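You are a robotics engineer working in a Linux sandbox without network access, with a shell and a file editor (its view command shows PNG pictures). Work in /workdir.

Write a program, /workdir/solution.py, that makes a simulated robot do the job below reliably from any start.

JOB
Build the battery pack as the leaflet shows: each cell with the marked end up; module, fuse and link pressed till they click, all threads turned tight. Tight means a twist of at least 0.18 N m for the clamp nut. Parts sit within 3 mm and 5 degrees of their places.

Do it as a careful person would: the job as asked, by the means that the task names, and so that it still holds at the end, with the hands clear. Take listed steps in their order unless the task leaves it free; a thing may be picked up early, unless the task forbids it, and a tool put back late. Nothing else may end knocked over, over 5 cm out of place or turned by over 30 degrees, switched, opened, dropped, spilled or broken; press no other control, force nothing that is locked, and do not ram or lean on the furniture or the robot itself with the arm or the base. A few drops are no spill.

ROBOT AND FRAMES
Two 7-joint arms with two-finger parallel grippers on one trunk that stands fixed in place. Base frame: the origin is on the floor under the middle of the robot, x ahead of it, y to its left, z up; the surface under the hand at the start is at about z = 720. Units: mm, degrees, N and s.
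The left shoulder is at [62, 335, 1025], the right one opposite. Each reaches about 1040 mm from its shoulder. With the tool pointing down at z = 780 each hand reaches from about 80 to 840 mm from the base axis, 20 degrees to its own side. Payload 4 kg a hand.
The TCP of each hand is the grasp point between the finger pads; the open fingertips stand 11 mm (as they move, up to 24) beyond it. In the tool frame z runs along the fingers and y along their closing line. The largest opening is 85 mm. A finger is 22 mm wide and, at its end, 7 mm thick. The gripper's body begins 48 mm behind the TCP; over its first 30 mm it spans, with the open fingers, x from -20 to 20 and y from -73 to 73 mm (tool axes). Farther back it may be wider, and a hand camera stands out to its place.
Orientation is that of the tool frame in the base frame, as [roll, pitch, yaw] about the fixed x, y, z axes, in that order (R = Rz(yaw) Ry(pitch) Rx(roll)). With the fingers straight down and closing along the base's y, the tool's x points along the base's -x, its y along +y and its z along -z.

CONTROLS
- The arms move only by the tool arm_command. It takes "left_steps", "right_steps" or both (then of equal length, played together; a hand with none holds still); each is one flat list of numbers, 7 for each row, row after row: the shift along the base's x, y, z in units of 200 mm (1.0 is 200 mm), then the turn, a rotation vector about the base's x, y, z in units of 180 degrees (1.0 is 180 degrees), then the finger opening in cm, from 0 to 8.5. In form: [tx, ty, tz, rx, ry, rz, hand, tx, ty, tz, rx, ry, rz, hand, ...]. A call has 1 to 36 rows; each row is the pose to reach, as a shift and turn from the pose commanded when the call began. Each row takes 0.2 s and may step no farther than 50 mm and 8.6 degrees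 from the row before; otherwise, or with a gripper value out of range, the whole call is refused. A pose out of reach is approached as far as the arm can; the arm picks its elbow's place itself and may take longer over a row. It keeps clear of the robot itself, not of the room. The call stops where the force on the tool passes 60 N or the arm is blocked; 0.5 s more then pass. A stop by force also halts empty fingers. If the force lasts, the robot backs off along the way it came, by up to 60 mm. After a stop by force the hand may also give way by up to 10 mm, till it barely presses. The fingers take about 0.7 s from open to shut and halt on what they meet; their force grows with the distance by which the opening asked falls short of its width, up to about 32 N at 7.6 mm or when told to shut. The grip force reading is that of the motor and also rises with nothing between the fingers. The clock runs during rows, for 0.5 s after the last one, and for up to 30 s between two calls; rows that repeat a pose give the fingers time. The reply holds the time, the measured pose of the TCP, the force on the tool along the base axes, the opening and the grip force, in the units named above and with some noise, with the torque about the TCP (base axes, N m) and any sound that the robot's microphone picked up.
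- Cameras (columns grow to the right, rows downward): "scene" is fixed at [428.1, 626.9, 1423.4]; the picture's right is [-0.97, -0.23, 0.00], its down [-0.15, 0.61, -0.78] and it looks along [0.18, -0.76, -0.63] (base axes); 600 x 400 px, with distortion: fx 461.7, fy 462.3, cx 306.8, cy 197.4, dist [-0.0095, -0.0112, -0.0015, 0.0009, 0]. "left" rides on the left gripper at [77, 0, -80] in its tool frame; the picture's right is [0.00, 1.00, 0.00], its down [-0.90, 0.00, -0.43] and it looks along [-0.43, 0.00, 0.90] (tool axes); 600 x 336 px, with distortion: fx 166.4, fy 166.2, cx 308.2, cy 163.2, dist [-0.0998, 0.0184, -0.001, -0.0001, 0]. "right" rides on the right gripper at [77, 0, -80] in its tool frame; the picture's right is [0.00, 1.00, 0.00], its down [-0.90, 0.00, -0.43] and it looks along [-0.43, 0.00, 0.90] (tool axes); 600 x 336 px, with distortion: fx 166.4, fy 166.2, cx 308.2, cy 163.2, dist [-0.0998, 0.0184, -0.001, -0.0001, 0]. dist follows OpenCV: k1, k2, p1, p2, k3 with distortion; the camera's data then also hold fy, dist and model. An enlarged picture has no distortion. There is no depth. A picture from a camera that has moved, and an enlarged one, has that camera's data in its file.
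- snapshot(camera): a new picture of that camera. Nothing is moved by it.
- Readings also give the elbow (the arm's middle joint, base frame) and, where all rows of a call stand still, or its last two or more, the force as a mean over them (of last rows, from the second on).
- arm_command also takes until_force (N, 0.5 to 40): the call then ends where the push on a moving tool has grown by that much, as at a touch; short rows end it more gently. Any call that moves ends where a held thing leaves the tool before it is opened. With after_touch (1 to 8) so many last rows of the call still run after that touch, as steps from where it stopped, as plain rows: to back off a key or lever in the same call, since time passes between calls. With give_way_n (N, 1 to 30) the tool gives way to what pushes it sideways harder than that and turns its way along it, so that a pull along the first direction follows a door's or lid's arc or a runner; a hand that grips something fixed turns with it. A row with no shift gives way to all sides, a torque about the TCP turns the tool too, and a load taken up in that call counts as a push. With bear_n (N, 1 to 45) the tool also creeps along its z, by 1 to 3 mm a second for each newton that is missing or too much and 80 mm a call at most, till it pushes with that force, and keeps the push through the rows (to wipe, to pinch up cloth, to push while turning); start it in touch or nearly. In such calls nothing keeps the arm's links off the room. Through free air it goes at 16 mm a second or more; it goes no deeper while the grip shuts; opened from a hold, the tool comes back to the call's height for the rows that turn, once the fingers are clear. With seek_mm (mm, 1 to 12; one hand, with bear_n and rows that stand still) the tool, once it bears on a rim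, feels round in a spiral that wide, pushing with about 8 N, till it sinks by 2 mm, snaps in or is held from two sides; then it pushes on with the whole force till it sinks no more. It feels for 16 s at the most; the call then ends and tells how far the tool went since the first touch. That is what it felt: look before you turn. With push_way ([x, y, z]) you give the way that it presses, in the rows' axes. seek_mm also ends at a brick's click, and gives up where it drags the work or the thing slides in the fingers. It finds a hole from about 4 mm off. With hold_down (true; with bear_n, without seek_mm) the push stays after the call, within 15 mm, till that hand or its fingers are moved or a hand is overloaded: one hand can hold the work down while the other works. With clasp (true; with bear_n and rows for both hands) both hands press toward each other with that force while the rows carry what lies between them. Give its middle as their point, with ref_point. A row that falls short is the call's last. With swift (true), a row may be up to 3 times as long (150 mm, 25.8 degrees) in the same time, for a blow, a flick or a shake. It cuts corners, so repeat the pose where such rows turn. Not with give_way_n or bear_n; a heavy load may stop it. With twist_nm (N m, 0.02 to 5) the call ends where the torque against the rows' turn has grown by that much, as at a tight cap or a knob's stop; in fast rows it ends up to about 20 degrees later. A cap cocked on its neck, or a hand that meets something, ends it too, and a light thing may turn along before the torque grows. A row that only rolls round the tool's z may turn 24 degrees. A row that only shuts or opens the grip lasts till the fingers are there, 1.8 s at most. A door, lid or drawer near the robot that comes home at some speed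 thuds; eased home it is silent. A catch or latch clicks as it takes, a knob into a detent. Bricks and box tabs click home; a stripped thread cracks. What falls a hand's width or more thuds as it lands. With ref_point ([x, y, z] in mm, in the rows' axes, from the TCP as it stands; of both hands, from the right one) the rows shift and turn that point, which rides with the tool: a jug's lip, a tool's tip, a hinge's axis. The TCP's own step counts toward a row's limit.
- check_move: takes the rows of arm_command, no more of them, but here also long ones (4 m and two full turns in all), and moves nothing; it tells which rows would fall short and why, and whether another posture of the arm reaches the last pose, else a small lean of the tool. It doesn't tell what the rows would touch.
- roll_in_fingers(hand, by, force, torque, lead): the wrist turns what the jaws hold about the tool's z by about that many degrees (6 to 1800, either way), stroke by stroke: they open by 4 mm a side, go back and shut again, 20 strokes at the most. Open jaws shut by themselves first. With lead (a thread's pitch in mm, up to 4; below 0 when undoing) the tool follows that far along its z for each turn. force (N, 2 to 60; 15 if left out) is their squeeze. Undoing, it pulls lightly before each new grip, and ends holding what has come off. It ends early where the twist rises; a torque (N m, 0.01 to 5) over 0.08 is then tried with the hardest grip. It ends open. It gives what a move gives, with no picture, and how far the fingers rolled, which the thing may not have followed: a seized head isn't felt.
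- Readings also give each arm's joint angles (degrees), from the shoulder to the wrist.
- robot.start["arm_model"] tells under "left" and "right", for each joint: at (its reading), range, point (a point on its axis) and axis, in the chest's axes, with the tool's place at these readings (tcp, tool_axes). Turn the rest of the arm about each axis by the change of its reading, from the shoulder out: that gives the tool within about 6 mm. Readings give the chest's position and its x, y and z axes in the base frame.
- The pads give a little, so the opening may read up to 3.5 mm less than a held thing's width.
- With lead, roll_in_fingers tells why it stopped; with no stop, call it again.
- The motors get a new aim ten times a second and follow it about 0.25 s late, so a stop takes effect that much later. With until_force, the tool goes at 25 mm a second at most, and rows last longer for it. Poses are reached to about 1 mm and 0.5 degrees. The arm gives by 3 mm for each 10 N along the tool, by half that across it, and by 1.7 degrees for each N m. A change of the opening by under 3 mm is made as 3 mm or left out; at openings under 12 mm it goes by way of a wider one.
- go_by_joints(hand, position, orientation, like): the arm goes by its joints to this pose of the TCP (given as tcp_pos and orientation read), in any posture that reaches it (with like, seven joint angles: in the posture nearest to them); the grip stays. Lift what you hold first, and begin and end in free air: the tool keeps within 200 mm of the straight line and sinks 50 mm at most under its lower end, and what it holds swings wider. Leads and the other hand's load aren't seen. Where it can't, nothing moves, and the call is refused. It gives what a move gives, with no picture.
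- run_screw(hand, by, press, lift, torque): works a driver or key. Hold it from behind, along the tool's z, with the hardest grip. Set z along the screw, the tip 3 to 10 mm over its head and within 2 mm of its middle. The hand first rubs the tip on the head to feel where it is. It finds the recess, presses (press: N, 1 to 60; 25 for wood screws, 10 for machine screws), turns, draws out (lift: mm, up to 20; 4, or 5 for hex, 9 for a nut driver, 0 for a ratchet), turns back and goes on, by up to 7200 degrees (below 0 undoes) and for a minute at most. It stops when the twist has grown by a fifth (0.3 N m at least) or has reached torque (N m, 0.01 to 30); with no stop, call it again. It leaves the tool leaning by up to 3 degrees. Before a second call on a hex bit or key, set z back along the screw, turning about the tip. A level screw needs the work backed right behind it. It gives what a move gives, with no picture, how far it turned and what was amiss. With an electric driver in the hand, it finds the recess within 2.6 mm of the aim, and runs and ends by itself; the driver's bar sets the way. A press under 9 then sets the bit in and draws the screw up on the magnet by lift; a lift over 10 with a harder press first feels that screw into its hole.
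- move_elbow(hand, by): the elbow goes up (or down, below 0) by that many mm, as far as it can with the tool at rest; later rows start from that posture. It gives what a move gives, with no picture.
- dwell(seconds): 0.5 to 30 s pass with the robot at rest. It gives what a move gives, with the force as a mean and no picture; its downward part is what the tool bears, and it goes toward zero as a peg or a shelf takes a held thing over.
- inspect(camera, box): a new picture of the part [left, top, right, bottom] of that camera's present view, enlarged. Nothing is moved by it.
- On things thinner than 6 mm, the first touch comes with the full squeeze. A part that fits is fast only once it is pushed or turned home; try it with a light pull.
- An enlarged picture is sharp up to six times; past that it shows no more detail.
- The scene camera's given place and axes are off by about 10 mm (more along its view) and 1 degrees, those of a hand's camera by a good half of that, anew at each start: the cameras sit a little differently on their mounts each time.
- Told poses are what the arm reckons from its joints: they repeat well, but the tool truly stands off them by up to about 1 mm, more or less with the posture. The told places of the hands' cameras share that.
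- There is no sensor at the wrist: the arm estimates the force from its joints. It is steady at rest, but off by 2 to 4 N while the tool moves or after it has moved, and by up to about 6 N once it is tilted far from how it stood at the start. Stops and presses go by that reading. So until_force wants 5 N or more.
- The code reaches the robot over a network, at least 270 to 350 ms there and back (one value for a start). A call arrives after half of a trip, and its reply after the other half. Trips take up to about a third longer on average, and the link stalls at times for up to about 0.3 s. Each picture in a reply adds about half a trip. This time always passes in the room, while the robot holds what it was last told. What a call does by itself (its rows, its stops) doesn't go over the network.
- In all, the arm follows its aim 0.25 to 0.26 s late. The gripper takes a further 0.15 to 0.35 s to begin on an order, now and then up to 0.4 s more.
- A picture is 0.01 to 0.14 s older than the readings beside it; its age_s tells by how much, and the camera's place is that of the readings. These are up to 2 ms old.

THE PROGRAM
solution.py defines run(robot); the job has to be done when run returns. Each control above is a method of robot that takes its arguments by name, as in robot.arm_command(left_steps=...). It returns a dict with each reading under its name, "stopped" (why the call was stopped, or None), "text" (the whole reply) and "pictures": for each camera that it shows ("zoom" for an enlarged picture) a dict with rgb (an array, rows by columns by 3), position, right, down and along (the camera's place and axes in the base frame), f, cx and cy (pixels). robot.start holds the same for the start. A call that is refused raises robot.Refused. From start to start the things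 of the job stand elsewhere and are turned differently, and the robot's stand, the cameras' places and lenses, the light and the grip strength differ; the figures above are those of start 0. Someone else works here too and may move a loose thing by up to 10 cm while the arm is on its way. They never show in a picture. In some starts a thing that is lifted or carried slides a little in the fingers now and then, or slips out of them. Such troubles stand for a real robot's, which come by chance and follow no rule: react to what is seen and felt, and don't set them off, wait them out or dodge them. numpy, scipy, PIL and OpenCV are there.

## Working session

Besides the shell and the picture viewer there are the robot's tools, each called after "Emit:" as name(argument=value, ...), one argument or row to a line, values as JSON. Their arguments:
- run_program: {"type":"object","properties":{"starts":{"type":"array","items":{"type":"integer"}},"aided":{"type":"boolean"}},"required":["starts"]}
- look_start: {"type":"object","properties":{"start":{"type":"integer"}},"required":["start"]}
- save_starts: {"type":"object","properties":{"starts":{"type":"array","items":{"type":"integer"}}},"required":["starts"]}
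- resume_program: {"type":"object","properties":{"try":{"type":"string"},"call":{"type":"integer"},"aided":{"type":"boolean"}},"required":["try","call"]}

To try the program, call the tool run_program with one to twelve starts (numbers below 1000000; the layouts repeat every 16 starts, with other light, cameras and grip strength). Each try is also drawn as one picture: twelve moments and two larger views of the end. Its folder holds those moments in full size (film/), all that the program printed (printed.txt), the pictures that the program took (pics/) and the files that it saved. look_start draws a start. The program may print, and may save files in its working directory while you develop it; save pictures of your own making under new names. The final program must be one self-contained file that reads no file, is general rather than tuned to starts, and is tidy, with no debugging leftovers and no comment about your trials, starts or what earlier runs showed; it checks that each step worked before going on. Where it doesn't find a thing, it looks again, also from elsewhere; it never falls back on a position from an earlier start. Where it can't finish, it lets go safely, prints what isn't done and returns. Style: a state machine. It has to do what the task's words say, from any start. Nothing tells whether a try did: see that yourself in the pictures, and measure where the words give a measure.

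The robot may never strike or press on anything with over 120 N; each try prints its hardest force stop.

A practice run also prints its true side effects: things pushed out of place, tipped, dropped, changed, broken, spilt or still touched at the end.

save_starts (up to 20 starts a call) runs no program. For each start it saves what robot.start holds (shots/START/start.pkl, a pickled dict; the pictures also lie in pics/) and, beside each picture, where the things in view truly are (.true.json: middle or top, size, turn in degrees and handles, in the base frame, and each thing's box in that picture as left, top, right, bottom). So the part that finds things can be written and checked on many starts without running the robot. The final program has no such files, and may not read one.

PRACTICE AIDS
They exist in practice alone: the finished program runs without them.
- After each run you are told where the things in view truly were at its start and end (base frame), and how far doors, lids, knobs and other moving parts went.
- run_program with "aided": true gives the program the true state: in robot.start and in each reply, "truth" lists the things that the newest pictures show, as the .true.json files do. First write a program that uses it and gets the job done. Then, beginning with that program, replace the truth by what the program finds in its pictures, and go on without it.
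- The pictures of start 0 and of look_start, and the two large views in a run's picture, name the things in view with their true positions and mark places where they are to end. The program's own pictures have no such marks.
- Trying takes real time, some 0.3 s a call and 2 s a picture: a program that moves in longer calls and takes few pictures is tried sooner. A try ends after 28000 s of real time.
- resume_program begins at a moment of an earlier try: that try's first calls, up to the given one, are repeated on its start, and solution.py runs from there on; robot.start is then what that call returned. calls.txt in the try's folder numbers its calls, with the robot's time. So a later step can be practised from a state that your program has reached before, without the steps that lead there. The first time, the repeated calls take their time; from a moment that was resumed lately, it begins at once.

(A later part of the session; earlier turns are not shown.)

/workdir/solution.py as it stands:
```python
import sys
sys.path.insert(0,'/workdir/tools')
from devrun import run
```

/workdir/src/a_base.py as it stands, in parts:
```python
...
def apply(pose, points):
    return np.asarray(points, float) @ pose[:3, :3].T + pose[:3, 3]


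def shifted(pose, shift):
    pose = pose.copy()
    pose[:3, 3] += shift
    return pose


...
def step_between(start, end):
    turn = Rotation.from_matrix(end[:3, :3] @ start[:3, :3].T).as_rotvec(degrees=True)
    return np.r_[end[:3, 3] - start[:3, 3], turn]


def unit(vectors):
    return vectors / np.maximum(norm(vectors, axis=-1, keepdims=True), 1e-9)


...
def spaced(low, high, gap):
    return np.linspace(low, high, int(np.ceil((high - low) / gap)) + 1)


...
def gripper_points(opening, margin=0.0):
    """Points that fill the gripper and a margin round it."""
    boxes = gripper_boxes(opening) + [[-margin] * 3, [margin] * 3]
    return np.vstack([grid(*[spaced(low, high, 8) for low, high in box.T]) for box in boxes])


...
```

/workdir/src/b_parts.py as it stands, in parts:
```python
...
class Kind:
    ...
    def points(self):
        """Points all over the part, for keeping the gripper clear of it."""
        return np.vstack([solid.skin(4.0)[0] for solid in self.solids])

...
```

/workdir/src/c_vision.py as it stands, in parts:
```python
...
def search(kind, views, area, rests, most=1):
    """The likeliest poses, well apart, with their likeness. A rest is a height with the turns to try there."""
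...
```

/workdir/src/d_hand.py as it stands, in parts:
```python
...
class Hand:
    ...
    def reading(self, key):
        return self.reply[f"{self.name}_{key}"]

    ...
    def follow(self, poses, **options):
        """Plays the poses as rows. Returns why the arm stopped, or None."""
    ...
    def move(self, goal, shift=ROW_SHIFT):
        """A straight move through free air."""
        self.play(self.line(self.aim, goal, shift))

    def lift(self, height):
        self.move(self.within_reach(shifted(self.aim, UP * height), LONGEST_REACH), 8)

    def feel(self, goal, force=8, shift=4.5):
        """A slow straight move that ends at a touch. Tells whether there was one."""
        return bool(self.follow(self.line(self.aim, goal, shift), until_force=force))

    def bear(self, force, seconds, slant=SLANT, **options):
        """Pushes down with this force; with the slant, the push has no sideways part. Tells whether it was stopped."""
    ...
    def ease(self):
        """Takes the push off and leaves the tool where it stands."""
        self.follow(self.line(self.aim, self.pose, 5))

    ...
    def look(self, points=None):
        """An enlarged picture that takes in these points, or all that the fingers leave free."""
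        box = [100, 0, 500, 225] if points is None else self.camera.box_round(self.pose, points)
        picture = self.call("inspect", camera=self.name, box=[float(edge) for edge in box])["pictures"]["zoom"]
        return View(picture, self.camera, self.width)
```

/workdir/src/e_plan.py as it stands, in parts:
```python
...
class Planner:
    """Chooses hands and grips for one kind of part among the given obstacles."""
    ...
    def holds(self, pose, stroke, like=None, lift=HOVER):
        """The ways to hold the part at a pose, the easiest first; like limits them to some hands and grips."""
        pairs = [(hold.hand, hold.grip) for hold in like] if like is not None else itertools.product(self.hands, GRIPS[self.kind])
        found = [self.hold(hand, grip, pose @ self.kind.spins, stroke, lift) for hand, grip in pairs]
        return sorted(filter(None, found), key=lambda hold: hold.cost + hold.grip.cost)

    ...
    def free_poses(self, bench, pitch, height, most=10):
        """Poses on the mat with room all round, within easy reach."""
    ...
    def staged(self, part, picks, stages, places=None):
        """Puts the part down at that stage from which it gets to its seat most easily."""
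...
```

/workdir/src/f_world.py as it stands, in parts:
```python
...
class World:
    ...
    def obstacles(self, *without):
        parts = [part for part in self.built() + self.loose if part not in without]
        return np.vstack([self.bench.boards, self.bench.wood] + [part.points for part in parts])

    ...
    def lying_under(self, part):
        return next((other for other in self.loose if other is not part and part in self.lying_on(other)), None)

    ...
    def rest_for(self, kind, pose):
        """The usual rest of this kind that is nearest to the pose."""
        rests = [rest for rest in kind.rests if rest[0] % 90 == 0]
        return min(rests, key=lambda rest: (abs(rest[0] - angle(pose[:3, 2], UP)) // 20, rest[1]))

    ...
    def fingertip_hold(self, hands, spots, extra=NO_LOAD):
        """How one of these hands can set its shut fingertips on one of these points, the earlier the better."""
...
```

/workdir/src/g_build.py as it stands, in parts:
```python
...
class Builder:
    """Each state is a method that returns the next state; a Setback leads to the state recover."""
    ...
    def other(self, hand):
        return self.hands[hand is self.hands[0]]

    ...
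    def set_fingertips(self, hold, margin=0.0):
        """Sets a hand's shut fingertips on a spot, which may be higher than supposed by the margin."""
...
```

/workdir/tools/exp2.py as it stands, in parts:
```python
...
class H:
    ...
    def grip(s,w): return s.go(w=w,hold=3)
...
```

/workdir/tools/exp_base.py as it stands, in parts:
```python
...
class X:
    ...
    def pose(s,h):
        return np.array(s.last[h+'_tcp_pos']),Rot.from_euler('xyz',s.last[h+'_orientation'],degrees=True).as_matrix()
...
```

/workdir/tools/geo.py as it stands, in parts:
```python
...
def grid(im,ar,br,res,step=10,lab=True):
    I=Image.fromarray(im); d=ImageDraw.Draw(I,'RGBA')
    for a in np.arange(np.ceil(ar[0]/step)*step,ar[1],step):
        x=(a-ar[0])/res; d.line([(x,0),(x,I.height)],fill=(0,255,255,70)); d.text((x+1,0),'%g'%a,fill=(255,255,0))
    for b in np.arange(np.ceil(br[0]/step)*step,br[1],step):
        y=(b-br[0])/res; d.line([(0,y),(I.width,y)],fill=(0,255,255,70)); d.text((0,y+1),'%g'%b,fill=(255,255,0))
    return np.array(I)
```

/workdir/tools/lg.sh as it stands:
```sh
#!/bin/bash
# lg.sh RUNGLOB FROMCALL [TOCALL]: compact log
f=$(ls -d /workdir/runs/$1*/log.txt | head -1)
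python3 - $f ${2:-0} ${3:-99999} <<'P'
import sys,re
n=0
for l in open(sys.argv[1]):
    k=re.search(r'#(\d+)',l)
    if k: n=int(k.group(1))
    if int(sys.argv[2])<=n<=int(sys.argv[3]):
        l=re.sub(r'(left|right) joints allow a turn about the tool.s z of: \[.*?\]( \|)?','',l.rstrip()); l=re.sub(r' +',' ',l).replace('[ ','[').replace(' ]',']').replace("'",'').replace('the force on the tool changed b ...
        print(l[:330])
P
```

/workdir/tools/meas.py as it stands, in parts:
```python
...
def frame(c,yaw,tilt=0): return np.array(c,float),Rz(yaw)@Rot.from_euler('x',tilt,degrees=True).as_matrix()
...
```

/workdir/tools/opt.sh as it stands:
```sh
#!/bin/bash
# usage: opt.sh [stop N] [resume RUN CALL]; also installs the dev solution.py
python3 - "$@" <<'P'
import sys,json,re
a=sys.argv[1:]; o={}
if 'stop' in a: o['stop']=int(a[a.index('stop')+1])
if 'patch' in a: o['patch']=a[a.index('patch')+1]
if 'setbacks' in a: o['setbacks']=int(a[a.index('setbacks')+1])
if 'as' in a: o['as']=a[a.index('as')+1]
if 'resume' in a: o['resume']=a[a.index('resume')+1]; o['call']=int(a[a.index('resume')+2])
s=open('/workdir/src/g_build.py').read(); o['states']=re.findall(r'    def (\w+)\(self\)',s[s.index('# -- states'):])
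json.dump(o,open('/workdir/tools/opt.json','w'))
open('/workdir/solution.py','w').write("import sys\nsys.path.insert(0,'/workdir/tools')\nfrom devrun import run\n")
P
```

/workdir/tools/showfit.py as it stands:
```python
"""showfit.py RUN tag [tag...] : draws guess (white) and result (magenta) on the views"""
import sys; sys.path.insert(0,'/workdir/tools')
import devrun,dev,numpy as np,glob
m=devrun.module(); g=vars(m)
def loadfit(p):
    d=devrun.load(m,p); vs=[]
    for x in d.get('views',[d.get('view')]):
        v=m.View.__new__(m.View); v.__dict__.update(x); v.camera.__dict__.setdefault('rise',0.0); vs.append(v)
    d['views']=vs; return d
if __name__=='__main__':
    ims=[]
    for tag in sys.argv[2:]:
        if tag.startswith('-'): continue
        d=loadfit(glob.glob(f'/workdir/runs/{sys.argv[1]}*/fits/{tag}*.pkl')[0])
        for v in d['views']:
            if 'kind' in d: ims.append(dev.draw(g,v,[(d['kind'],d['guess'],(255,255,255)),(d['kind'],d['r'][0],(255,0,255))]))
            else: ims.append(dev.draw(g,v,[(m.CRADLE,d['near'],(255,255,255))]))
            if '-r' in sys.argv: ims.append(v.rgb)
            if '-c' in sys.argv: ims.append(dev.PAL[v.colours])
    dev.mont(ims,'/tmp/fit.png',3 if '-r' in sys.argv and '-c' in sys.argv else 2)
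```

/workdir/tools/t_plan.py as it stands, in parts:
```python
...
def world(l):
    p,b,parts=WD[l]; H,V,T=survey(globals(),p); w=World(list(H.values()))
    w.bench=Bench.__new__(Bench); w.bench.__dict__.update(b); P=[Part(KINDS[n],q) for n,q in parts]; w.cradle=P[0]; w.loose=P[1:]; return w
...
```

```bash
cd /workdir; python3 - <<'P'
import re
n=0
for l in open('runs/031_start330/log.txt'):
    k=re.search(r'#(\d+)',l)
    if k: n=int(k.group(1))
    if 458<=n<=700:
        if l.startswith('  truth'): print('  truth',re.findall(r"\('(?:clamp|strip)', [^)]*\)",l))
        elif re.match(r'[A-Z]|  fit',l) or 'STOP' in l or 'stopped' in l or 'heard' in l: print(re.sub(' +',' ',l.rstrip())[:170])
P
```

```text
CHOOSE #458 t942
FETCH #458 t942 contact strip>[630.54 27.67] [543.02 282.29 730.11] l+15/-179:0.2 l+15/0:0.1
 fit 461_p12 confirm contact strip step [-0.87 0.67 0. 0.01 0. 0.55] [0.75 0.74] err [-0.59 1.13 -0.36] tilt 19.9/20
 #465 t956 l p[555.4 284.5 797.1] w0.0 F[0 1 0] e[ 0.1 0.2 -19.4] stopped in row 5 (left hand): the held thing left the tool; the commanded pose is now the measured one
PRINT Setback in fetch: the left arm was held up: stopped in row 5 (left hand): the held thing left the tool; the commanded pose is now the measured one
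  truth ["('clamp', [530, 272, 730], 18)", "('strip', [554, 285, 734], 20)"]
RECOVER #466 t956
UNFOLD #473 t967
SURVEY #475 t978
CHOOSE #542 t1068
EXAMINE #542 t1068
 fit 550_p13 confirm clamp step [ 0.31 1.28 0.03 0.01 0. -0.4 ] [0.71 0.31] err [-0.69 1.89 -3.68] tilt 0.0/18
CHOOSE #550 t1098
EXAMINE #550 t1098
 fit 556_p14 confirm contact strip step [-0.35 0.77 0.42 0.25 3.67 0.43] [0.85 0.77] err [ 0.49 0.15 -0.53] tilt 19.9/20
CHOOSE #556 t1113
FETCH #556 t1113 contact strip>[602.69 -91.44] [553.22 284.96 729.94] l-15/-177:0.4 l-15/155:0.1
 fit 559_p15 confirm contact strip step [-0.8 -0.19 0.01 0. -0. 0.09] [0.85 0.85] err [-0.31 -0.04 -0.52] tilt 19.9/20
CARRY #563 t1127
 fit 564_p16 came_along clamp step [0. 0. 0. 0. 0. 0.] [-0.27 0. ] err [ -1.69 0.89 -64.68] tilt 0.0/20
 fit 564_p17 came_along clamp step [-3.5 -0.97 0.01 -0. 0. -1.69] [0.1 0.2] err [-5.18 -0.29 -3.84] tilt 0.2/20
PEEL #564 t1127
CARRY #579 t1174
 fit 580_p18 came_along clamp step [0. 0. 0. 0. 0. 0.] [-0.23 0. ] err [ -4.69 -1.11 -51.68] tilt 0.0/8
 fit 580_p19 came_along clamp step [-3.6 -1.7 0.01 -0. -0. -0.42] [0.22 0.21] err [-9. -3.13 8.07] tilt 0.2/8
PEEL #580 t1174
 #581 t1184 l {'until_force': 6} p[558.3 286.3 765. ] w16.0 F[-2 0 1] e[0.3 0.3 6.9] stopped in row 14 (left hand): the force on the tool changed by as much as was asked;
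PRINT Setback in peel: the fingertips did not come down where they should
  truth ["('clamp', [535, 273, 727], 1)", "('strip', [557, 285, 739], 1)"]
RECOVER #585 t1196
 #587 t1201 l p[558.4 287.1 866.8] w0.0 F[0 0 0] e[ 0.1 0.8 -12.2] stopped in row 14 (left hand): the held thing left the tool; the commanded pose is now the measured one
PRINT Setback in recover: the left arm was held up: stopped in row 14 (left hand): the held thing left the tool; the commanded pose is now the measured one
  truth ["('clamp', [545, 257, 730], 16)", "('strip', [568, 273, 734], 19)"]
RECOVER #588 t1201
UNFOLD #596 t1214
SURVEY #598 t1234
CHOOSE #665 t1325
EXAMINE #665 t1325
 fit 673_p20 confirm clamp step [-0.76 0.31 0.04 0. 0. -0.32] [0.72 0.34] err [-1.19 1.54 -3.06] tilt 0.2/16
CHOOSE #673 t1356
EXAMINE #673 t1356
 fit 679_p21 confirm contact strip step [-0.53 0.52 0.76 0.49 2.2 0.52] [0.85 0.79] err [-0.34 0.9 -0.49] tilt 19.1/19
CHOOSE #679 t1370
FETCH #679 t1370 contact strip>[632.38 12.78] [566.48 273.55 729.96] l-15/-169:0.3 l-15/-180:0.0
 fit 682_p22 confirm contact strip step [-0.8 -0.24 0.01 -0. 0. -0.05] [0.87 0.86] err [-1.14 0.66 -0.48] tilt 19.1/19
CARRY #686 t1385
SET_DOWN #686 t1385
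 fit 689_o3 check_hold contact strip step [ 0.95 0.01 0.62 0.01 -0.02 -0.02] [0.69] err [-1.06 1.15 -0.98] tilt 0.2/0
CHOOSE #693 t1397
FETCH #693 t1397 clamp>clamp [543.81 258.56 733.29] l+45/-73:0.0 l+45/-93:0.8
 fit 696_p23 confirm clamp step [-2.77 1.98 -0.01 0.01 0. -2.36] [0.82 0.93] err [-0.97 2.53 0.93] tilt 0.1/0
CARRY #700 t1412
INSERT #700 t1412
```

```bash
cd /workdir; cat > tools/p_peel.py <<'P'
def move_aside(self, part, keep_free):
    planner = Planner(self.hands[1:], part.kind, self.obstacles(part))
    picks = planner.holds(part.pose, PICK_STROKE)
    spots = Planner(self.hands, part.kind, np.vstack([planner.obstacles, keep_free]))
    return planner.staged(part, picks, spots.free_poses(self.bench, *self.rest_for(part.kind, part.pose)))
World.move_aside=move_aside
def peeling_hold(self, holder, lower, upper, tool):
    across, along, _ = lower.kind.size / 2
    spots = grid(spaced(-across - 3, across + 3, 1.6), along * np.array([-0.9, -0.79, 0.79, 0.9]), [0])
    spots = apply(lower.pose, spots[np.argsort(np.abs(spots) @ (1, -0.05, 0))])
    free = cKDTree(upper.points[:, :2]).query(spots[:, :2])[0] > 11.5
    free &= holder.side * (spots[:, 1] - tool[1, 3]) > 40
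    LOG('spots', apply(inv(lower.pose), spots[free][:10]), step_between(np.eye(4), inv(lower.pose) @ upper.pose))
    gripper = apply(tool, gripper_points(20, margin=6))
    swept = [upper.points + UP * lift for lift in (5,)] + [gripper + UP * lift for lift in (15, -40)]
    return self.fingertip_hold([holder], spots[free][:10], np.vstack(swept))
World.peeling_hold=peeling_hold
def peel(self):
    hand, holder, part = self.hand, self.other(self.hand), self.move.part
    lower, tool = self.world.lying_under(part), part.pose @ inv(self.held)
    hold = self.world.peeling_hold(holder, lower, part, tool)
    LOG('hold', apply(inv(lower.pose), hold.pose[:3,3]), hold.grip.lean)
    hand.feel(tool, force=6)
    self.set_fingertips(hold)
    holder.bear(35, 3, hold_down=True)
    TRUTH('clamp','strip')
    side = np.sign((part.pose - lower.pose)[:3, 3] @ lower.pose[:3, 0])
    aside = lower.pose[:3, 0] * side
    away = unit((tool - hold.pose)[:3, 3] * [1, 1, 0])
    for k in range(6):
        st = hand.feel(shifted(hand.aim, away * 8 + aside * 2), force=25, shift=1.5)
        LOG('   tq', hand.reading('wrist_torque'))
        TRUTH('clamp','strip')
        if norm(hand.reading('force')) > 38: break
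    hand.ease()
    holder.ease()
    holder.lift(HOVER)
    hand.lift(30)
    TRUTH('clamp','strip')
    return None
Builder.peel=peel
P
ls runs/027_start330/ck | sort -n | tr '\n' ' '; tools/opt.sh stop 9 resume 027_start330 285 patch p_peel.py
```

```text
79.pkl 86.pkl 99.pkl 108.pkl 121.pkl 128.pkl 141.pkl 148.pkl 161.pkl 168.pkl 181.pkl 188.pkl 201.pkl 208.pkl 222.pkl 235.pkl 245.pkl 260.pkl 273.pkl 279.pkl 285.pkl 299.pkl 305.pkl 311.pkl 317.pkl 323.pkl 329.pkl 335.pkl 
```

Emit:
resume_program(
  try="027_start330",
  call=285,
  aided=true,
)

```text
start 330: the program ran to its end; ended at 648 s after 70 calls; force stops 0; side effects: none; picture: runs/034_start330/film.png
truly, at the start (base frame, mm): pack cradle middle [733.0, 40.0, 765.0], turned -94.0 degrees; pack cell middle [575.0, 354.0, 752.0], turned 25.0 degrees; pack cell middle [743.0, 394.0, 752.0], turned 56.0 degrees; pack cell middle [618.0, 324.0, 752.0], turned 49.0 degrees; pack cell middle [715.0, 323.0, 758.0], turned -90.0 degrees; pack cell middle [588.0, 224.0, 752.0], turned 161.0 degrees; pack cell middle [715.0, 277.0, 758.0], turned -90.0 degrees; pack cell middle [633.0, 171.0, 752.0], turned -65.0 degrees; pack cell middle [772.0, 256.0, 752.0], turned -163.0 degrees; cell clamp middle [631.0, -1.0, 726.0], turned 82.0 degrees; contact strip middle [619.0, -7.0, 738.0], turned -100.0 degrees; clamp nut middle [671.0, -200.0, 727.0], turned 85.0 degrees; clamp nut middle [776.0, -230.0, 727.0], turned -102.0 degrees; guard module middle [527.0, -162.0, 729.0], turned 60.0 degrees; pack fuse middle [620.0, -161.0, 724.0], turned -129.0 degrees; arming link middle [631.0, -304.0, 726.0], turned 171.0 degrees
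truly, at the end (base frame, mm): pack cradle middle [731.0, 42.0, 765.0], turned -94.0 degrees; pack cell middle [753.0, 77.0, 764.0], turned 81.0 degrees; pack cell middle [749.0, 4.0, 764.0], turned 75.0 degrees; pack cell middle [747.0, -20.0, 764.0], turned -14.0 degrees; pack cell middle [752.0, 52.0, 764.0], turned 132.0 degrees; pack cell middle [750.0, 29.0, 764.0], turned -128.0 degrees; pack cell middle [755.0, 100.0, 764.0], turned 141.0 degrees; pack cell middle [757.0, 124.0, 764.0], turned -84.0 degrees; pack cell middle [745.0, -43.0, 764.0], turned -63.0 degrees; cell clamp middle [614.0, 289.0, 726.0], turned 92.0 degrees; contact strip middle [603.0, 281.0, 738.0], turned -90.0 degrees; clamp nut middle [671.0, -200.0, 727.0], turned 85.0 degrees; clamp nut middle [776.0, -230.0, 727.0], turned -102.0 degrees; guard module middle [527.0, -162.0, 729.0], turned 60.0 degrees; pack fuse middle [620.0, -161.0, 724.0], turned -129.0 degrees; arming link middle [631.0, -304.0, 726.0], turned 171.0 degrees
Setback in set_down: the contact strip came down on something
Setback in set_down: the contact strip came down on something
Setback in set_down: the contact strip came down on something
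Setback in set_down: the contact strip came down on something
Setback in set_down: the contact strip came down on something
Setback in unfold: it found no way there; nothing moved
Setback in unfold: it found no way there; nothing moved
Not done: clamp, contact strip, right nut, left nut, guard module, fuse, link
```

```bash
cd /workdir; tools/lg.sh 034_start330 285 365 | cut -c1-200
```

```text
CHOOSE #285 t0
FETCH #285 t0 contact strip>[543. 280.78] [618.71 -7.22 734.22] r-30/169:0.5 r-30/-180:2.5
 #287 t544 r p[614.4 -5.9 821.7] w24.2 F[-1 -1 -1] e[-0. 0.5 -0.6]
 fit 288_p1 confirm contact strip step [0.42 0.45 -0.01 -0. -0. 0.11] [0.88 0.85] err [0.41 0.18 -0.05] tilt 4.3/2
 #289 t545 r p[614.4 -6.2 806.3] w24.2 F[0 -1 -1] e[-0.4 -0.2 -1.]
 #290 t548 r {uf8} p[615.1 -6. 761.8] w24.2 F[-1 -1 0] e[0.3 -0. -0.5]
 #291 t550 r p[614.9 -5.7 762.9] w16.0 F[-1 -1 1] e[0.1 0.3 0.6]
 #292 t552 r p[615. -5.8 822.3] w16.0 F[-1 -1 -2] e[0.2 0.2 -0.]
CARRY #292 t552
 fit 293_p2 came_along clamp step [-0.29 0.13 0. -0. -0. -0.08] [0.52 0.67] err [-1.17 -0.58 -59.51] tilt 0.1/2
 fit 293_p3 came_along clamp step [0.71 -0.6 -0.01 -0. -0. 0.02] [0.48 0.7] err [-0.22 -0.91 1.02] tilt 0.3/2
SET_DOWN #293 t552
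 #295 t556 r p[536.3 281.3 864.2] w16.0 F[0 -3 -3] e[-0.2 0.5 0.5]
 fit 296_o1 check_hold contact strip step [0.46 0.01 0.44 -0.01 0.01 0.01] [0.7] err [0.72 1.24 0.33] tilt 0.2/7
 #297 t558 r p[536.5 280.5 791.9] w16.0 F[1 -1 -1] e[0.3 -0.3 0.1]
 #298 t561 r {uf6} p[536.3 281.3 762.2] w16.0 F[-1 -2 0] e[0.1 0.5 11.9] STOP10: TOUCH
PRINT Setback in set_down: the contact strip came down on something
 truth [(cradle, [731, 42, 765], 0), (cell, [753, 77, 764], 0), (cell, [749, 4, 764], 180), (cell, [747, -20, 764], 0), (cell, [752, 52, 764], 180), (cell, [750, 29, 764], 0), (cell, [755, 100, 764], 
RECOVER #298 t561
 #299 t562 l p[400.1 520.3 1021.4] w38.6 F[0 1 1] e[-0.1 -0.2 0.]
 #300 t563 r p[536.3 281.2 762.2] w16.0 F[-1 -2 -1] e[0. -0.1 0.]
 #301 t567 r p[536.7 280.8 877.7] w16.0 F[-2 -1 -3] e[0.4 -0.5 0.5]
SET_DOWN #301 t567
 #303 t570 r p[535.8 281.3 863.8] w16.0 F[0 0 -2] e[-0.7 0.5 -0.]
 fit 304_o2 check_hold contact strip step [0.01 0.01 0.12 -0.01 0.01 0.01] [0.74] err [0.08 1.05 0.06] tilt 0.0/6
 #305 t572 r p[535.8 281. 791.5] w16.0 F[0 -1 0] e[-0.3 0.2 -0.4]
 #306 t574 r {uf6} p[536.1 281.2 762.5] w16.0 F[0 -2 0] e[0. 0.4 12.1] STOP10: TOUCH
PRINT Setback in set_down: the contact strip came down on something
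 truth [(cradle, [731, 42, 765], 0), (cell, [753, 77, 764], 0), (cell, [749, 4, 764], 180), (cell, [747, -20, 764], 0), (cell, [752, 52, 764], 180), (cell, [750, 29, 764], 0), (cell, [755, 100, 764], 
RECOVER #306 t574
 #307 t576 l p[400.1 520.3 1021.4] w38.6 F[0 0 0] e[0. 0. 0.]
 #308 t576 r p[536.1 281.3 762.5] w16.0 F[0 -2 -1] e[0. 0.1 0.]
 #309 t580 r p[536.6 280.8 876.8] w16.0 F[-1 -2 -4] e[0.5 -0.4 -0.4]
SET_DOWN #309 t580
 #311 t583 r p[536.5 280.7 864.] w16.0 F[0 -1 -1] e[0. -0.1 0.]
 fit 312_o3 check_hold contact strip step [0. 0. 0.07 -0.01 0.01 0.01] [0.78] err [1. 0.71 -0.21] tilt 0.1/7
 #313 t585 r p[535.6 281.3 791.9] w16.0 F[0 -1 -1] e[-0.5 0.5 -0.1]
 #314 t588 r {uf6} p[535.9 281.6 762.4] w16.0 F[0 -1 -1] e[-0.2 0.8 11.9] STOP10: TOUCH
PRINT Setback in set_down: the contact strip came down on something
 truth [(cradle, [731, 42, 765], 0), (cell, [753, 77, 764], 0), (cell, [749, 4, 764], 180), (cell, [747, -20, 764], 0), (cell, [752, 52, 764], 180), (cell, [750, 29, 764], 0), (cell, [755, 100, 764], 
RECOVER #314 t588
 #315 t589 l p[400.1 520.3 1021.4] w38.6 F[0 0 0] e[0. 0. 0.]
 #316 t590 r p[535.8 282.1 762.4] w16.0 F[-1 -2 -1] e[-0.1 0.5 0.]
 #317 t594 r p[536. 281.6 877.2] w16.0 F[-1 -1 -4] e[0.1 0. 0.]
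SET_DOWN #317 t594
 #319 t596 r p[594. 280.4 863.8] w16.0 F[-2 -2 -2] e[-0.6 -0.4 -0.2]
 fit 320_o4 check_hold contact strip step [0.02 0. -0.02 -0.01 0.01 0.01] [0.82] err [0.7 0.19 0.42] tilt 0.1/7
 #321 t598 r p[594.5 281.2 792.5] w16.0 F[0 -2 -2] e[0.3 0.4 0.5]
 #322 t601 r {uf6} p[595.2 281.3 762.2] w16.0 F[0 -1 -2] e[1. 0.5 11.7] STOP10: TOUCH
PRINT Setback in set_down: the contact strip came down on something
 truth [(cradle, [731, 42, 765], 0), (cell, [753, 77, 764], 0), (cell, [749, 4, 764], 180), (cell, [747, -20, 764], 0), (cell, [752, 52, 764], 180), (cell, [750, 29, 764], 0), (cell, [755, 100, 764], 
RECOVER #322 t601
 #323 t602 l p[400.1 520.3 1021.4] w38.6 F[0 0 0] e[0. 0. 0.]
 #324 t603 r p[595.2 281.5 762.4] w16.0 F[0 -1 -1] e[0. 0.2 0.2]
 #325 t607 r p[591.9 276.2 877.7] w16.0 F[0 -1 -4] e[-0.3 -0.3 0.5]
SET_DOWN #325 t607
 #327 t610 r p[536.2 280.7 864.1] w16.0 F[-1 -2 -2] e[-0.3 -0.1 0.1]
 fit 328_o5 check_hold contact strip step [-0.01 0. -0.1 -0.01 0.01 0.02] [0.74] err [0.63 0.67 -0.08] tilt 0.2/6
 #329 t612 r p[536.2 281.1 791.6] w16.0 F[0 -1 -2] e[0.1 0.3 -0.3]
 #330 t615 r {uf6} p[536.1 281.1 762.3] w16.0 F[-1 -1 0] e[-0. 0.3 11.9] STOP10: TOUCH
PRINT Setback in set_down: the contact strip came down on something
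 truth [(cradle, [731, 42, 765], 0), (cell, [753, 77, 764], 0), (cell, [749, 4, 764], 180), (cell, [747, -20, 764], 0), (cell, [752, 52, 764], 180), (cell, [750, 29, 764], 0), (cell, [755, 100, 764], 
RECOVER #330 t615
 #331 t616 l p[400.1 520.3 1021.4] w38.6 F[0 1 0] e[0. 0. 0.]
 #332 t617 r p[536.4 280.9 762.3] w16.0 F[0 -1 0] e[0.3 -0.2 0.]
 #333 t621 r p[536.7 280.8 877.6] w16.0 F[-1 -1 -3] e[0.6 -0.3 0.4]
SET_DOWN #333 t621
 #335 t623 r p[594.2 280.9 863.5] w16.0 F[-1 0 -2] e[-0.4 0.1 -0.4]
 fit 336_o6 check_hold contact strip step [-0. 0. 0.05 -0.01 0.01 0.01] [0.81] err [0.71 0.47 0.5] tilt 0.2/7
 #337 t625 r p[595. 280.9 792.6] w16.0 F[-1 -2 -1] e[0.8 0.1 0.7]
 #338 t628 r {uf6} p[594.7 281.9 762.2] w16.0 F[0 -2 0] e[0.5 1.1 11.8] STOP10: TOUCH
 #339 t630 r p[594.4 280.7 762.1] w25.0 F[0 -1 -1] e[0.1 -0.1 -0.1]
 #340 t632 r p[594.6 280.8 822.] w25.0 F[0 -1 -1] e[0.3 0. -0.2]
RECOVER #340 t632
 #341 t633 l p[400.1 520.3 1021.4] w38.6 F[0 0 0] e[0. 0. 0.]
 #342 t634 r p[594.1 280.9 822.4] w25.0 F[0 -1 -2] e[-0.5 0.1 0.4]
 #343 t636 r p[590.2 274.9 877.9] w25.0 F[-1 -2 -2] e[-0.8 -0.1 0.7]
 #344 t637 l p[400.1 520.3 1021.4] w38.6 F[0 0 0] e[0. 0. 0.]
 #345 t638 l p[400.1 520.3 1021.4] w38.6 F[0 0 0] e[0. 0. 0.]
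 #346 t640 r p[583.2 263. 898.5] w25.0 F[0 -1 -2] e[-0.1 0. -0.7]
 #347 t641 r p[512.7 262.4 999.1] w25.0 F[1 -1 -1] e[0.2 -0.6 -0.1]
UNFOLD #347 t641
 #348 go_by_joints REFUSED it found no way there; nothing moved
PRINT Setback in unfold: it found no way there; nothing moved
 truth [(cradle, [731, 42, 765], 0), (cell, [753, 77, 764], 0), (cell, [749, 4, 764], 180), (cell, [747, -20, 764], 0), (cell, [752, 52, 764], 180), (cell, [750, 29, 764], 0), (cell, [755, 100, 764], 
RECOVER #348 t641
 #349 t642 l p[400. 520.3 1021.4] w38.6 F[0 0 0] e[-0.1 0. 0.]
 #350 t643 r p[513. 262.9 999.5] w25.0 F[-1 -1 0] e[0.3 0.5 0.4]
 #351 t644 l p[400.1 520.3 1021.4] w38.6 F[0 0 0] e[0. 0. 0.]
 #352 t645 l p[400.1 520.3 1021.4] w38.6 F[0 0 0] e[0. 0. 0.]
 #353 t646 r p[513. 262.9 999.5] w25.0 F[-1 -1 0] e[0.3 0.5 0.4]
 #354 t647 r p[513. 262.9 999.5] w25.0 F[-1 -1 0] e[0.2 0.3 0.3]
UNFOLD #354 t647
 #355 go_by_joints REFUSED it found no way there; nothing moved
PRINT Setback in unfold: it found no way there; nothing moved
 truth [(cradle, [731, 42, 765], 0), (cell, [753, 77, 764], 0), (cell, [749, 4, 764], 180), (cell, [747, -20, 764], 0), (cell, [752, 52, 764], 180), (cell, [750, 29, 764], 0), (cell, [755, 100, 764], 
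RECOVER #355 t647
PRINT Not done: clamp, contact strip, right nut, left nut, guard module, fuse, link
END t647 [clamp, contact strip, right nut, left nut, guard module, fuse, link]
```

```bash
cd /workdir; ls runs/034_start330/ck | sort -n | tr '\n' ' '; tools/opt.sh stop 9 resume 034_start330 292 patch p_peel.py as peel
```

```text
285.pkl 292.pkl 298.pkl 306.pkl 314.pkl 322.pkl 330.pkl 340.pkl 348.pkl 355.pkl 
```

Emit:
resume_program(
  try="034_start330",
  call=292,
  aided=true,
)

```text
start 330: the program ran to its end; ended at 595 s after 24 calls; force stops 0; side effects: bp strip is still touched; picture: runs/035_start330/film.png
truly, at the start (base frame, mm): pack cradle middle [733.0, 40.0, 765.0], turned -94.0 degrees; pack cell middle [575.0, 354.0, 752.0], turned 25.0 degrees; pack cell middle [743.0, 394.0, 752.0], turned 56.0 degrees; pack cell middle [618.0, 324.0, 752.0], turned 49.0 degrees; pack cell middle [715.0, 323.0, 758.0], turned -90.0 degrees; pack cell middle [588.0, 224.0, 752.0], turned 161.0 degrees; pack cell middle [715.0, 277.0, 758.0], turned -90.0 degrees; pack cell middle [633.0, 171.0, 752.0], turned -65.0 degrees; pack cell middle [772.0, 256.0, 752.0], turned -163.0 degrees; cell clamp middle [631.0, -1.0, 726.0], turned 82.0 degrees; contact strip middle [619.0, -7.0, 738.0], turned -100.0 degrees; clamp nut middle [671.0, -200.0, 727.0], turned 85.0 degrees; clamp nut middle [776.0, -230.0, 727.0], turned -102.0 degrees; guard module middle [527.0, -162.0, 729.0], turned 60.0 degrees; pack fuse middle [620.0, -161.0, 724.0], turned -129.0 degrees; arming link middle [631.0, -304.0, 726.0], turned 171.0 degrees
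truly, at the end (base frame, mm): pack cradle middle [731.0, 42.0, 765.0], turned -94.0 degrees; pack cell middle [753.0, 77.0, 764.0], turned 81.0 degrees; pack cell middle [749.0, 4.0, 764.0], turned 75.0 degrees; pack cell middle [747.0, -20.0, 764.0], turned -14.0 degrees; pack cell middle [752.0, 52.0, 764.0], turned 132.0 degrees; pack cell middle [750.0, 29.0, 764.0], turned -128.0 degrees; pack cell middle [755.0, 100.0, 764.0], turned 141.0 degrees; pack cell middle [757.0, 124.0, 764.0], turned -84.0 degrees; pack cell middle [745.0, -43.0, 764.0], turned -63.0 degrees; cell clamp middle [606.0, -18.0, 759.0], turned 82.0 degrees; contact strip middle [593.0, -25.0, 770.0], turned -100.0 degrees; clamp nut middle [671.0, -200.0, 727.0], turned 85.0 degrees; clamp nut middle [776.0, -230.0, 727.0], turned -102.0 degrees; guard module middle [527.0, -162.0, 729.0], turned 60.0 degrees; pack fuse middle [620.0, -161.0, 724.0], turned -129.0 degrees; arming link middle [631.0, -304.0, 726.0], turned 171.0 degrees
Not done: clamp, contact strip, right nut, left nut, guard module, fuse, link
```

```bash
cd /workdir; tools/lg.sh 035_start330 285 365 | cut -c1-200
```

```text
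PEEL #292 t0
spots [[-16.4 -91.48 -0.]] [10.96 7.8 1.36 -0.07 -4.29 -1.59]
hold [-16.4 -91.48 -0.] -30
 #293 t557 r {uf6} p[615.3 -5.8 762.9] w16.0 F[0 -2 2] e[0.2 0.2 1.1]
 #295 t562 l p[661.2 90.2 819.7] w0.0 F[0 3 1] e[0.2 0.1 -0.6]
 #296 t564 l p[661.2 90. 775.2] w0.0 F[1 2 1] e[0.2 -0.1 -0.1]
 #297 t566 l {uf8} p[661.5 89.6 758.5] w0.0 F[0 2 4] e[0.5 -0.5 2.2]
 #298 t570 l {bear_n: 35, hold_down: True} p[659.9 91.2 752.1] w0.0 F[6 -1 36] e[-1.1 1.1 -4.2]
 TRUTH [(clamp, [629.0, 3.0, 727.0], 82.0, 0), (strip, [617.0, -4.0, 738.0], -99.0, 2)]
 #300 t573 r {uf25} p[610.1 -5.4 762.2] w16.0 F[4 8 -3] e[0.5 7.5 0.4]
 tq [-0.09, 0.09, -0.02]
 TRUTH [(clamp, [627.0, 1.0, 727.0], 82.0, 0), (strip, [614.0, -6.0, 738.0], -100.0, 2)]
 #302 t575 r {uf25} p[605.2 -9.1 762.4] w16.0 F[7 13 -6] e[1.1 10.7 0.6]
 tq [0.03, 0.25, -0.06]
 TRUTH [(clamp, [622.0, -3.0, 727.0], 82.0, 0), (strip, [609.0, -10.0, 738.0], -100.0, 2)]
 #304 t578 r {uf25} p[600.8 -13.5 762.6] w16.0 F[9 16 -8] e[2.2 13.2 0.8]
 tq [0.03, 0.03, -0.16]
 TRUTH [(clamp, [618.0, -7.0, 727.0], 81.0, 1), (strip, [605.0, -14.0, 738.0], -100.0, 1)]
 #306 t580 r {uf25} p[597.2 -16.9 763.] w16.0 F[12 21 -9] e[4.1 16.7 1.2]
 tq [0.16, -0.01, -0.31]
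 TRUTH [(clamp, [614.0, -10.0, 727.0], 81.0, 1), (strip, [602.0, -17.0, 739.0], -101.0, 1)]
 #308 t583 r {uf25} p[592.6 -21.6 764.3] w16.4 F[15 25 -9] e[5. 18.8 2.5]
 tq [0.16, -0.09, -0.36]
 TRUTH [(clamp, [610.0, -15.0, 728.0], 81.0, 2), (strip, [597.0, -22.0, 740.0], -101.0, 1)]
 #310 t585 r {uf25} p[589.1 -25.7 764.6] w16.4 F[18 27 -9] e[7.1 21.6 2.8]
 tq [0.25, -0.1, -0.53]
 TRUTH [(clamp, [606.0, -19.0, 729.0], 80.0, 2), (strip, [593.0, -25.0, 740.0], -101.0, 1)]
 #312 t588 r p[588.6 -25.4 764.8] w16.0 F[-2 -2 -3] e[-0.5 0.3 0.2]
 #313 t590 l p[657.7 92.5 746.2] w0.0 F[-1 1 0] e[-2.2 1.3 -5.9]
 #314 t592 l p[657.8 91.8 806.3] w0.0 F[0 1 -1] e[-2.1 0.6 -5.8]
 #315 t594 r p[588.5 -25.2 794.9] w16.0 F[0 -2 -3] e[-0.6 0.5 0.3]
 TRUTH [(clamp, [606.0, -18.0, 759.0], 82.0, 2), (strip, [593.0, -25.0, 770.0], -100.0, 3)]
PRINT Not done: clamp, contact strip, right nut, left nut, guard module, fuse, link
END t594 [clamp, contact strip, right nut, left nut, guard module, fuse, link]
```

```bash
cd /workdir; cat > tools/p_peel.py <<'P'
def peel(self):
    hand, holder, part = self.hand, self.other(self.hand), self.move.part
    lower, tool = self.world.lying_under(part), part.pose @ inv(self.held)
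    hold = self.world.peeling_hold(holder, lower, part, tool)
    LOG('hold', apply(inv(lower.pose), hold.pose[:3,3]), hold.grip.lean)
    hand.feel(tool, force=6)
    self.set_fingertips(hold)
    holder.bear(30, 3, hold_down=True)
    TRUTH('clamp','strip')
    aside = lower.pose[:3, 0] * np.sign((part.pose - lower.pose)[:3, 3] @ lower.pose[:3, 0])
    along = lower.pose[:3, 1] * np.sign((tool - hold.pose)[:3, 3] @ lower.pose[:3, 1])
    pivot = frame(*part.pose[:3, 3] + 84 * along)
    way, start = np.sign(np.cross(-along, aside)[2]), hand.aim
    for a0 in range(0,30,5):
        st = hand.follow([pivot @ frame(yaw=way * a) @ inv(pivot) @ start for a in range(a0+1,a0+6)], until_force=25)
        LOG('   tq', hand.reading('wrist_torque'))
        TRUTH('clamp','strip')
    hand.look(apply(lower.pose, lower.kind.corners*[4,1.1,2]))
    for k in range(6):
        st = hand.feel(shifted(hand.aim, along * 10), force=25, shift=2)
        LOG('   tq', hand.reading('wrist_torque'))
        TRUTH('clamp','strip')
        if norm(hand.reading('force')) > 35: break
    hand.ease()
    holder.ease()
    holder.lift(HOVER)
    hand.lift(30)
    TRUTH('clamp','strip')
    return None
Builder.peel=peel
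P
tools/opt.sh stop 9 resume 031_start330 295 patch p_peel.py
```

```text
(no output)
```

Emit:
resume_program(
  try="031_start330",
  call=295,
  aided=true,
)

```text
start 330: the program ran to its end; ended at 631 s after 39 calls; force stops 0; side effects: none; picture: runs/036_start330/film.png
truly, at the start (base frame, mm): pack cradle middle [733.0, 40.0, 765.0], turned -94.0 degrees; pack cell middle [575.0, 354.0, 752.0], turned 25.0 degrees; pack cell middle [743.0, 394.0, 752.0], turned 56.0 degrees; pack cell middle [618.0, 324.0, 752.0], turned 49.0 degrees; pack cell middle [715.0, 323.0, 758.0], turned -90.0 degrees; pack cell middle [588.0, 224.0, 752.0], turned 161.0 degrees; pack cell middle [715.0, 277.0, 758.0], turned -90.0 degrees; pack cell middle [633.0, 171.0, 752.0], turned -65.0 degrees; pack cell middle [772.0, 256.0, 752.0], turned -163.0 degrees; cell clamp middle [631.0, -1.0, 726.0], turned 82.0 degrees; contact strip middle [619.0, -7.0, 738.0], turned -100.0 degrees; clamp nut middle [671.0, -200.0, 727.0], turned 85.0 degrees; clamp nut middle [776.0, -230.0, 727.0], turned -102.0 degrees; guard module middle [527.0, -162.0, 729.0], turned 60.0 degrees; pack fuse middle [620.0, -161.0, 724.0], turned -129.0 degrees; arming link middle [631.0, -304.0, 726.0], turned 171.0 degrees
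truly, at the end (base frame, mm): pack cradle middle [731.0, 42.0, 765.0], turned -94.0 degrees; pack cell middle [753.0, 77.0, 764.0], turned 81.0 degrees; pack cell middle [749.0, 4.0, 764.0], turned 75.0 degrees; pack cell middle [747.0, -20.0, 764.0], turned -14.0 degrees; pack cell middle [752.0, 52.0, 764.0], turned 132.0 degrees; pack cell middle [750.0, 29.0, 764.0], turned -128.0 degrees; pack cell middle [755.0, 100.0, 764.0], turned 141.0 degrees; pack cell middle [757.0, 124.0, 764.0], turned -84.0 degrees; pack cell middle [745.0, -43.0, 764.0], turned -63.0 degrees; cell clamp middle [635.0, 17.0, 727.0], turned 67.0 degrees; contact strip middle [620.0, 14.0, 738.0], turned -115.0 degrees; clamp nut middle [671.0, -200.0, 727.0], turned 85.0 degrees; clamp nut middle [776.0, -230.0, 727.0], turned -102.0 degrees; guard module middle [527.0, -162.0, 729.0], turned 60.0 degrees; pack fuse middle [620.0, -161.0, 724.0], turned -129.0 degrees; arming link middle [631.0, -304.0, 726.0], turned 171.0 degrees
Not done: clamp, contact strip, right nut, left nut, guard module, fuse, link
```

```bash
cd /workdir; tools/lg.sh 036_start330 285 365 | cut -c1-160
```

```text
PEEL #295 t0
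hold [-15.4 91.48 0.] 30
 #296 t575 l {uf6} p[615.9 -6.3 764.5] w16.0 F[1 2 4] e[0.4 -0.3 2.1]
 #298 t584 r p[632. -95.1 851.5] w0.0 F[-1 -1 0] e[-0. 1. -0.8]
 #299 t586 r p[632. -95.9 818.3] w0.0 F[0 -1 -1] e[-0. 0.2 -0.3]
 #300 t587 r p[631.3 -95.3 772.5] w0.0 F[-1 -1 -1] e[-0.7 0.8 -1.1]
 #301 t590 r {uf8} p[632.3 -95.9 758.7] w0.0 F[-3 -2 7] e[0.3 0.2 4.1]
 #302 t594 r {bear_n: 30, hold_down: True} p[631.8 -96. 757.9] w0.0 F[-1 -1 34] e[-0.2 0.1 3.3]
 TRUTH [(clamp, [631.0, 1.0, 727.0], 83.0, 0), (strip, [618.0, -6.0, 738.0], -99.0, 2)]
 #304 t596 l {uf25} p[614.6 -4.6 764.9] w16.8 F[11 -3 1] e[6.2 -0.2 2.5]
 tq [-0.14, -0.05, 1.04]
 TRUTH [(clamp, [630.0, 2.0, 728.0], 81.0, 1), (strip, [618.0, -5.0, 739.0], -100.0, 2)]
 #306 t598 l {uf25} p[610.2 -2.5 765.] w18.3 F[15 -6 -1] e[8.8 -0.3 2.6]
 tq [-0.08, -0.19, 1.27]
 TRUTH [(clamp, [626.0, 4.0, 728.0], 82.0, 1), (strip, [614.0, -3.0, 739.0], -100.0, 2)]
 #308 t601 l {uf25} p[602.4 -1.3 765.2] w20.7 F[15 -7 -1] e[7.8 -1.9 2.8]
 tq [-0.15, -0.28, 1.16]
 TRUTH [(clamp, [619.0, 5.0, 728.0], 86.0, 1), (strip, [607.0, -3.0, 739.0], -96.0, 2)]
 #310 t603 l {uf25} p[595.3 0.2 764.9] w22.6 F[16 -9 -1] e[7.1 -3.8 2.5]
 tq [-0.17, 0.01, 1.04]
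 TRUTH [(clamp, [613.0, 6.0, 728.0], 89.0, 1), (strip, [602.0, -3.0, 739.0], -93.0, 2)]
 #312 t606 l {uf25} p[587.5 1.9 764.8] w24.6 F[15 -11 -2] e[5.5 -6. 2.4]
 tq [-0.26, 0.12, 0.71]
 TRUTH [(clamp, [605.0, 7.0, 728.0], 93.0, 1), (strip, [594.0, -3.0, 739.0], -89.0, 1)]
 #314 t608 l {uf25} p[580.1 3.7 764.7] w25.4 F[13 -15 -3] e[3.9 -8.7 2.3]
 tq [-0.29, 0.1, 0.47]
 TRUTH [(clamp, [599.0, 7.0, 728.0], 97.0, 1), (strip, [589.0, -3.0, 739.0], -85.0, 1)]
 #317 t611 l {uf25} p[579.5 8.8 764.7] w25.4 F[12 -21 -4] e[1.8 -13.5 2.3]
 tq [-0.37, 0.22, 0.23]
 TRUTH [(clamp, [598.0, 12.0, 728.0], 97.0, 2), (strip, [588.0, 2.0, 739.0], -85.0, 1)]
 #319 t613 l {uf25} p[578.4 22.4 766.2] w25.4 F[4 -13 2] e[-0.8 -9.8 3.8]
 tq [-0.22, -0.01, 0.01]
 TRUTH [(clamp, [598.0, 25.0, 730.0], 93.0, 3), (strip, [587.0, 15.0, 741.0], -88.0, 2)]
 #321 t615 l {uf25} p[578.6 26.9 766.8] w25.4 F[6 -19 2] e[-2.1 -15.2 4.4]
 tq [-0.38, 0.07, -0.05]
 TRUTH [(clamp, [599.0, 29.0, 730.0], 92.0, 3), (strip, [588.0, 19.0, 741.0], -90.0, 2)]
 #323 t618 l {uf25} p[580. 46.4 768.1] w0.0 F[1 0 5] e[-2.1 -5.6 5.7] STOP4: the held thing left the tool
 tq [-0.1, 0.19, 0.08] [(cradle, [731, 42, 765], -94.0), (strip, [604, 18, 748], 7)]
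 tq [-0.1, 0.19, 0.08]
 TRUTH [(clamp, [615.0, 26.0, 736.0], 83.0, 8), (strip, [604.0, 17.0, 748.0], -99.0, 7)]
 #326 t621 l {uf25} p[582.3 56.9 765.7] w0.0 F[0 2 1] e[0.8 0.6 -2.4]
 tq [-0.04, 0.04, 0.06]
 TRUTH [(clamp, [635.0, 17.0, 727.0], 67.0, 5), (strip, [620.0, 14.0, 738.0], -115.0, 7)]
 #328 t623 l {uf25} p[583. 66.9 765.9] w0.0 F[0 1 1] e[0. 0.7 -2.2]
 tq [-0.01, 0.05, 0.03]
 TRUTH [(clamp, [635.0, 17.0, 727.0], 67.0, 5), (strip, [620.0, 14.0, 738.0], -115.0, 7)]
 #330 t625 l p[583.6 67.3 762.9] w0.0 F[0 1 1] e[0.6 0.4 -3.]
 #331 t627 r p[628.3 -97.7 748.] w0.0 F[0 -2 -1] e[-3.5 -1.7 -9.9]
 #332 t629 r p[627.5 -97.4 808.1] w0.0 F[0 -2 -2] e[-4.3 -1.4 -9.8]
 #333 t631 l p[584.3 67. 793.3] w0.0 F[0 1 0] e[1.3 0.1 -2.6]
 TRUTH [(clamp, [635.0, 17.0, 727.0], 67.0, 5), (strip, [620.0, 14.0, 738.0], -115.0, 7)]
PRINT Not done: clamp, contact strip, right nut, left nut, guard module, fuse, link
END t631 [clamp, contact strip, right nut, left nut, guard module, fuse, link]
```

```bash
cd /workdir; tools/py tools/showfit.py 031_start330 559_p15 564_p17 682_p22 343_p9 -r 2>&1 | tail -3
```

```text
(no output)
```

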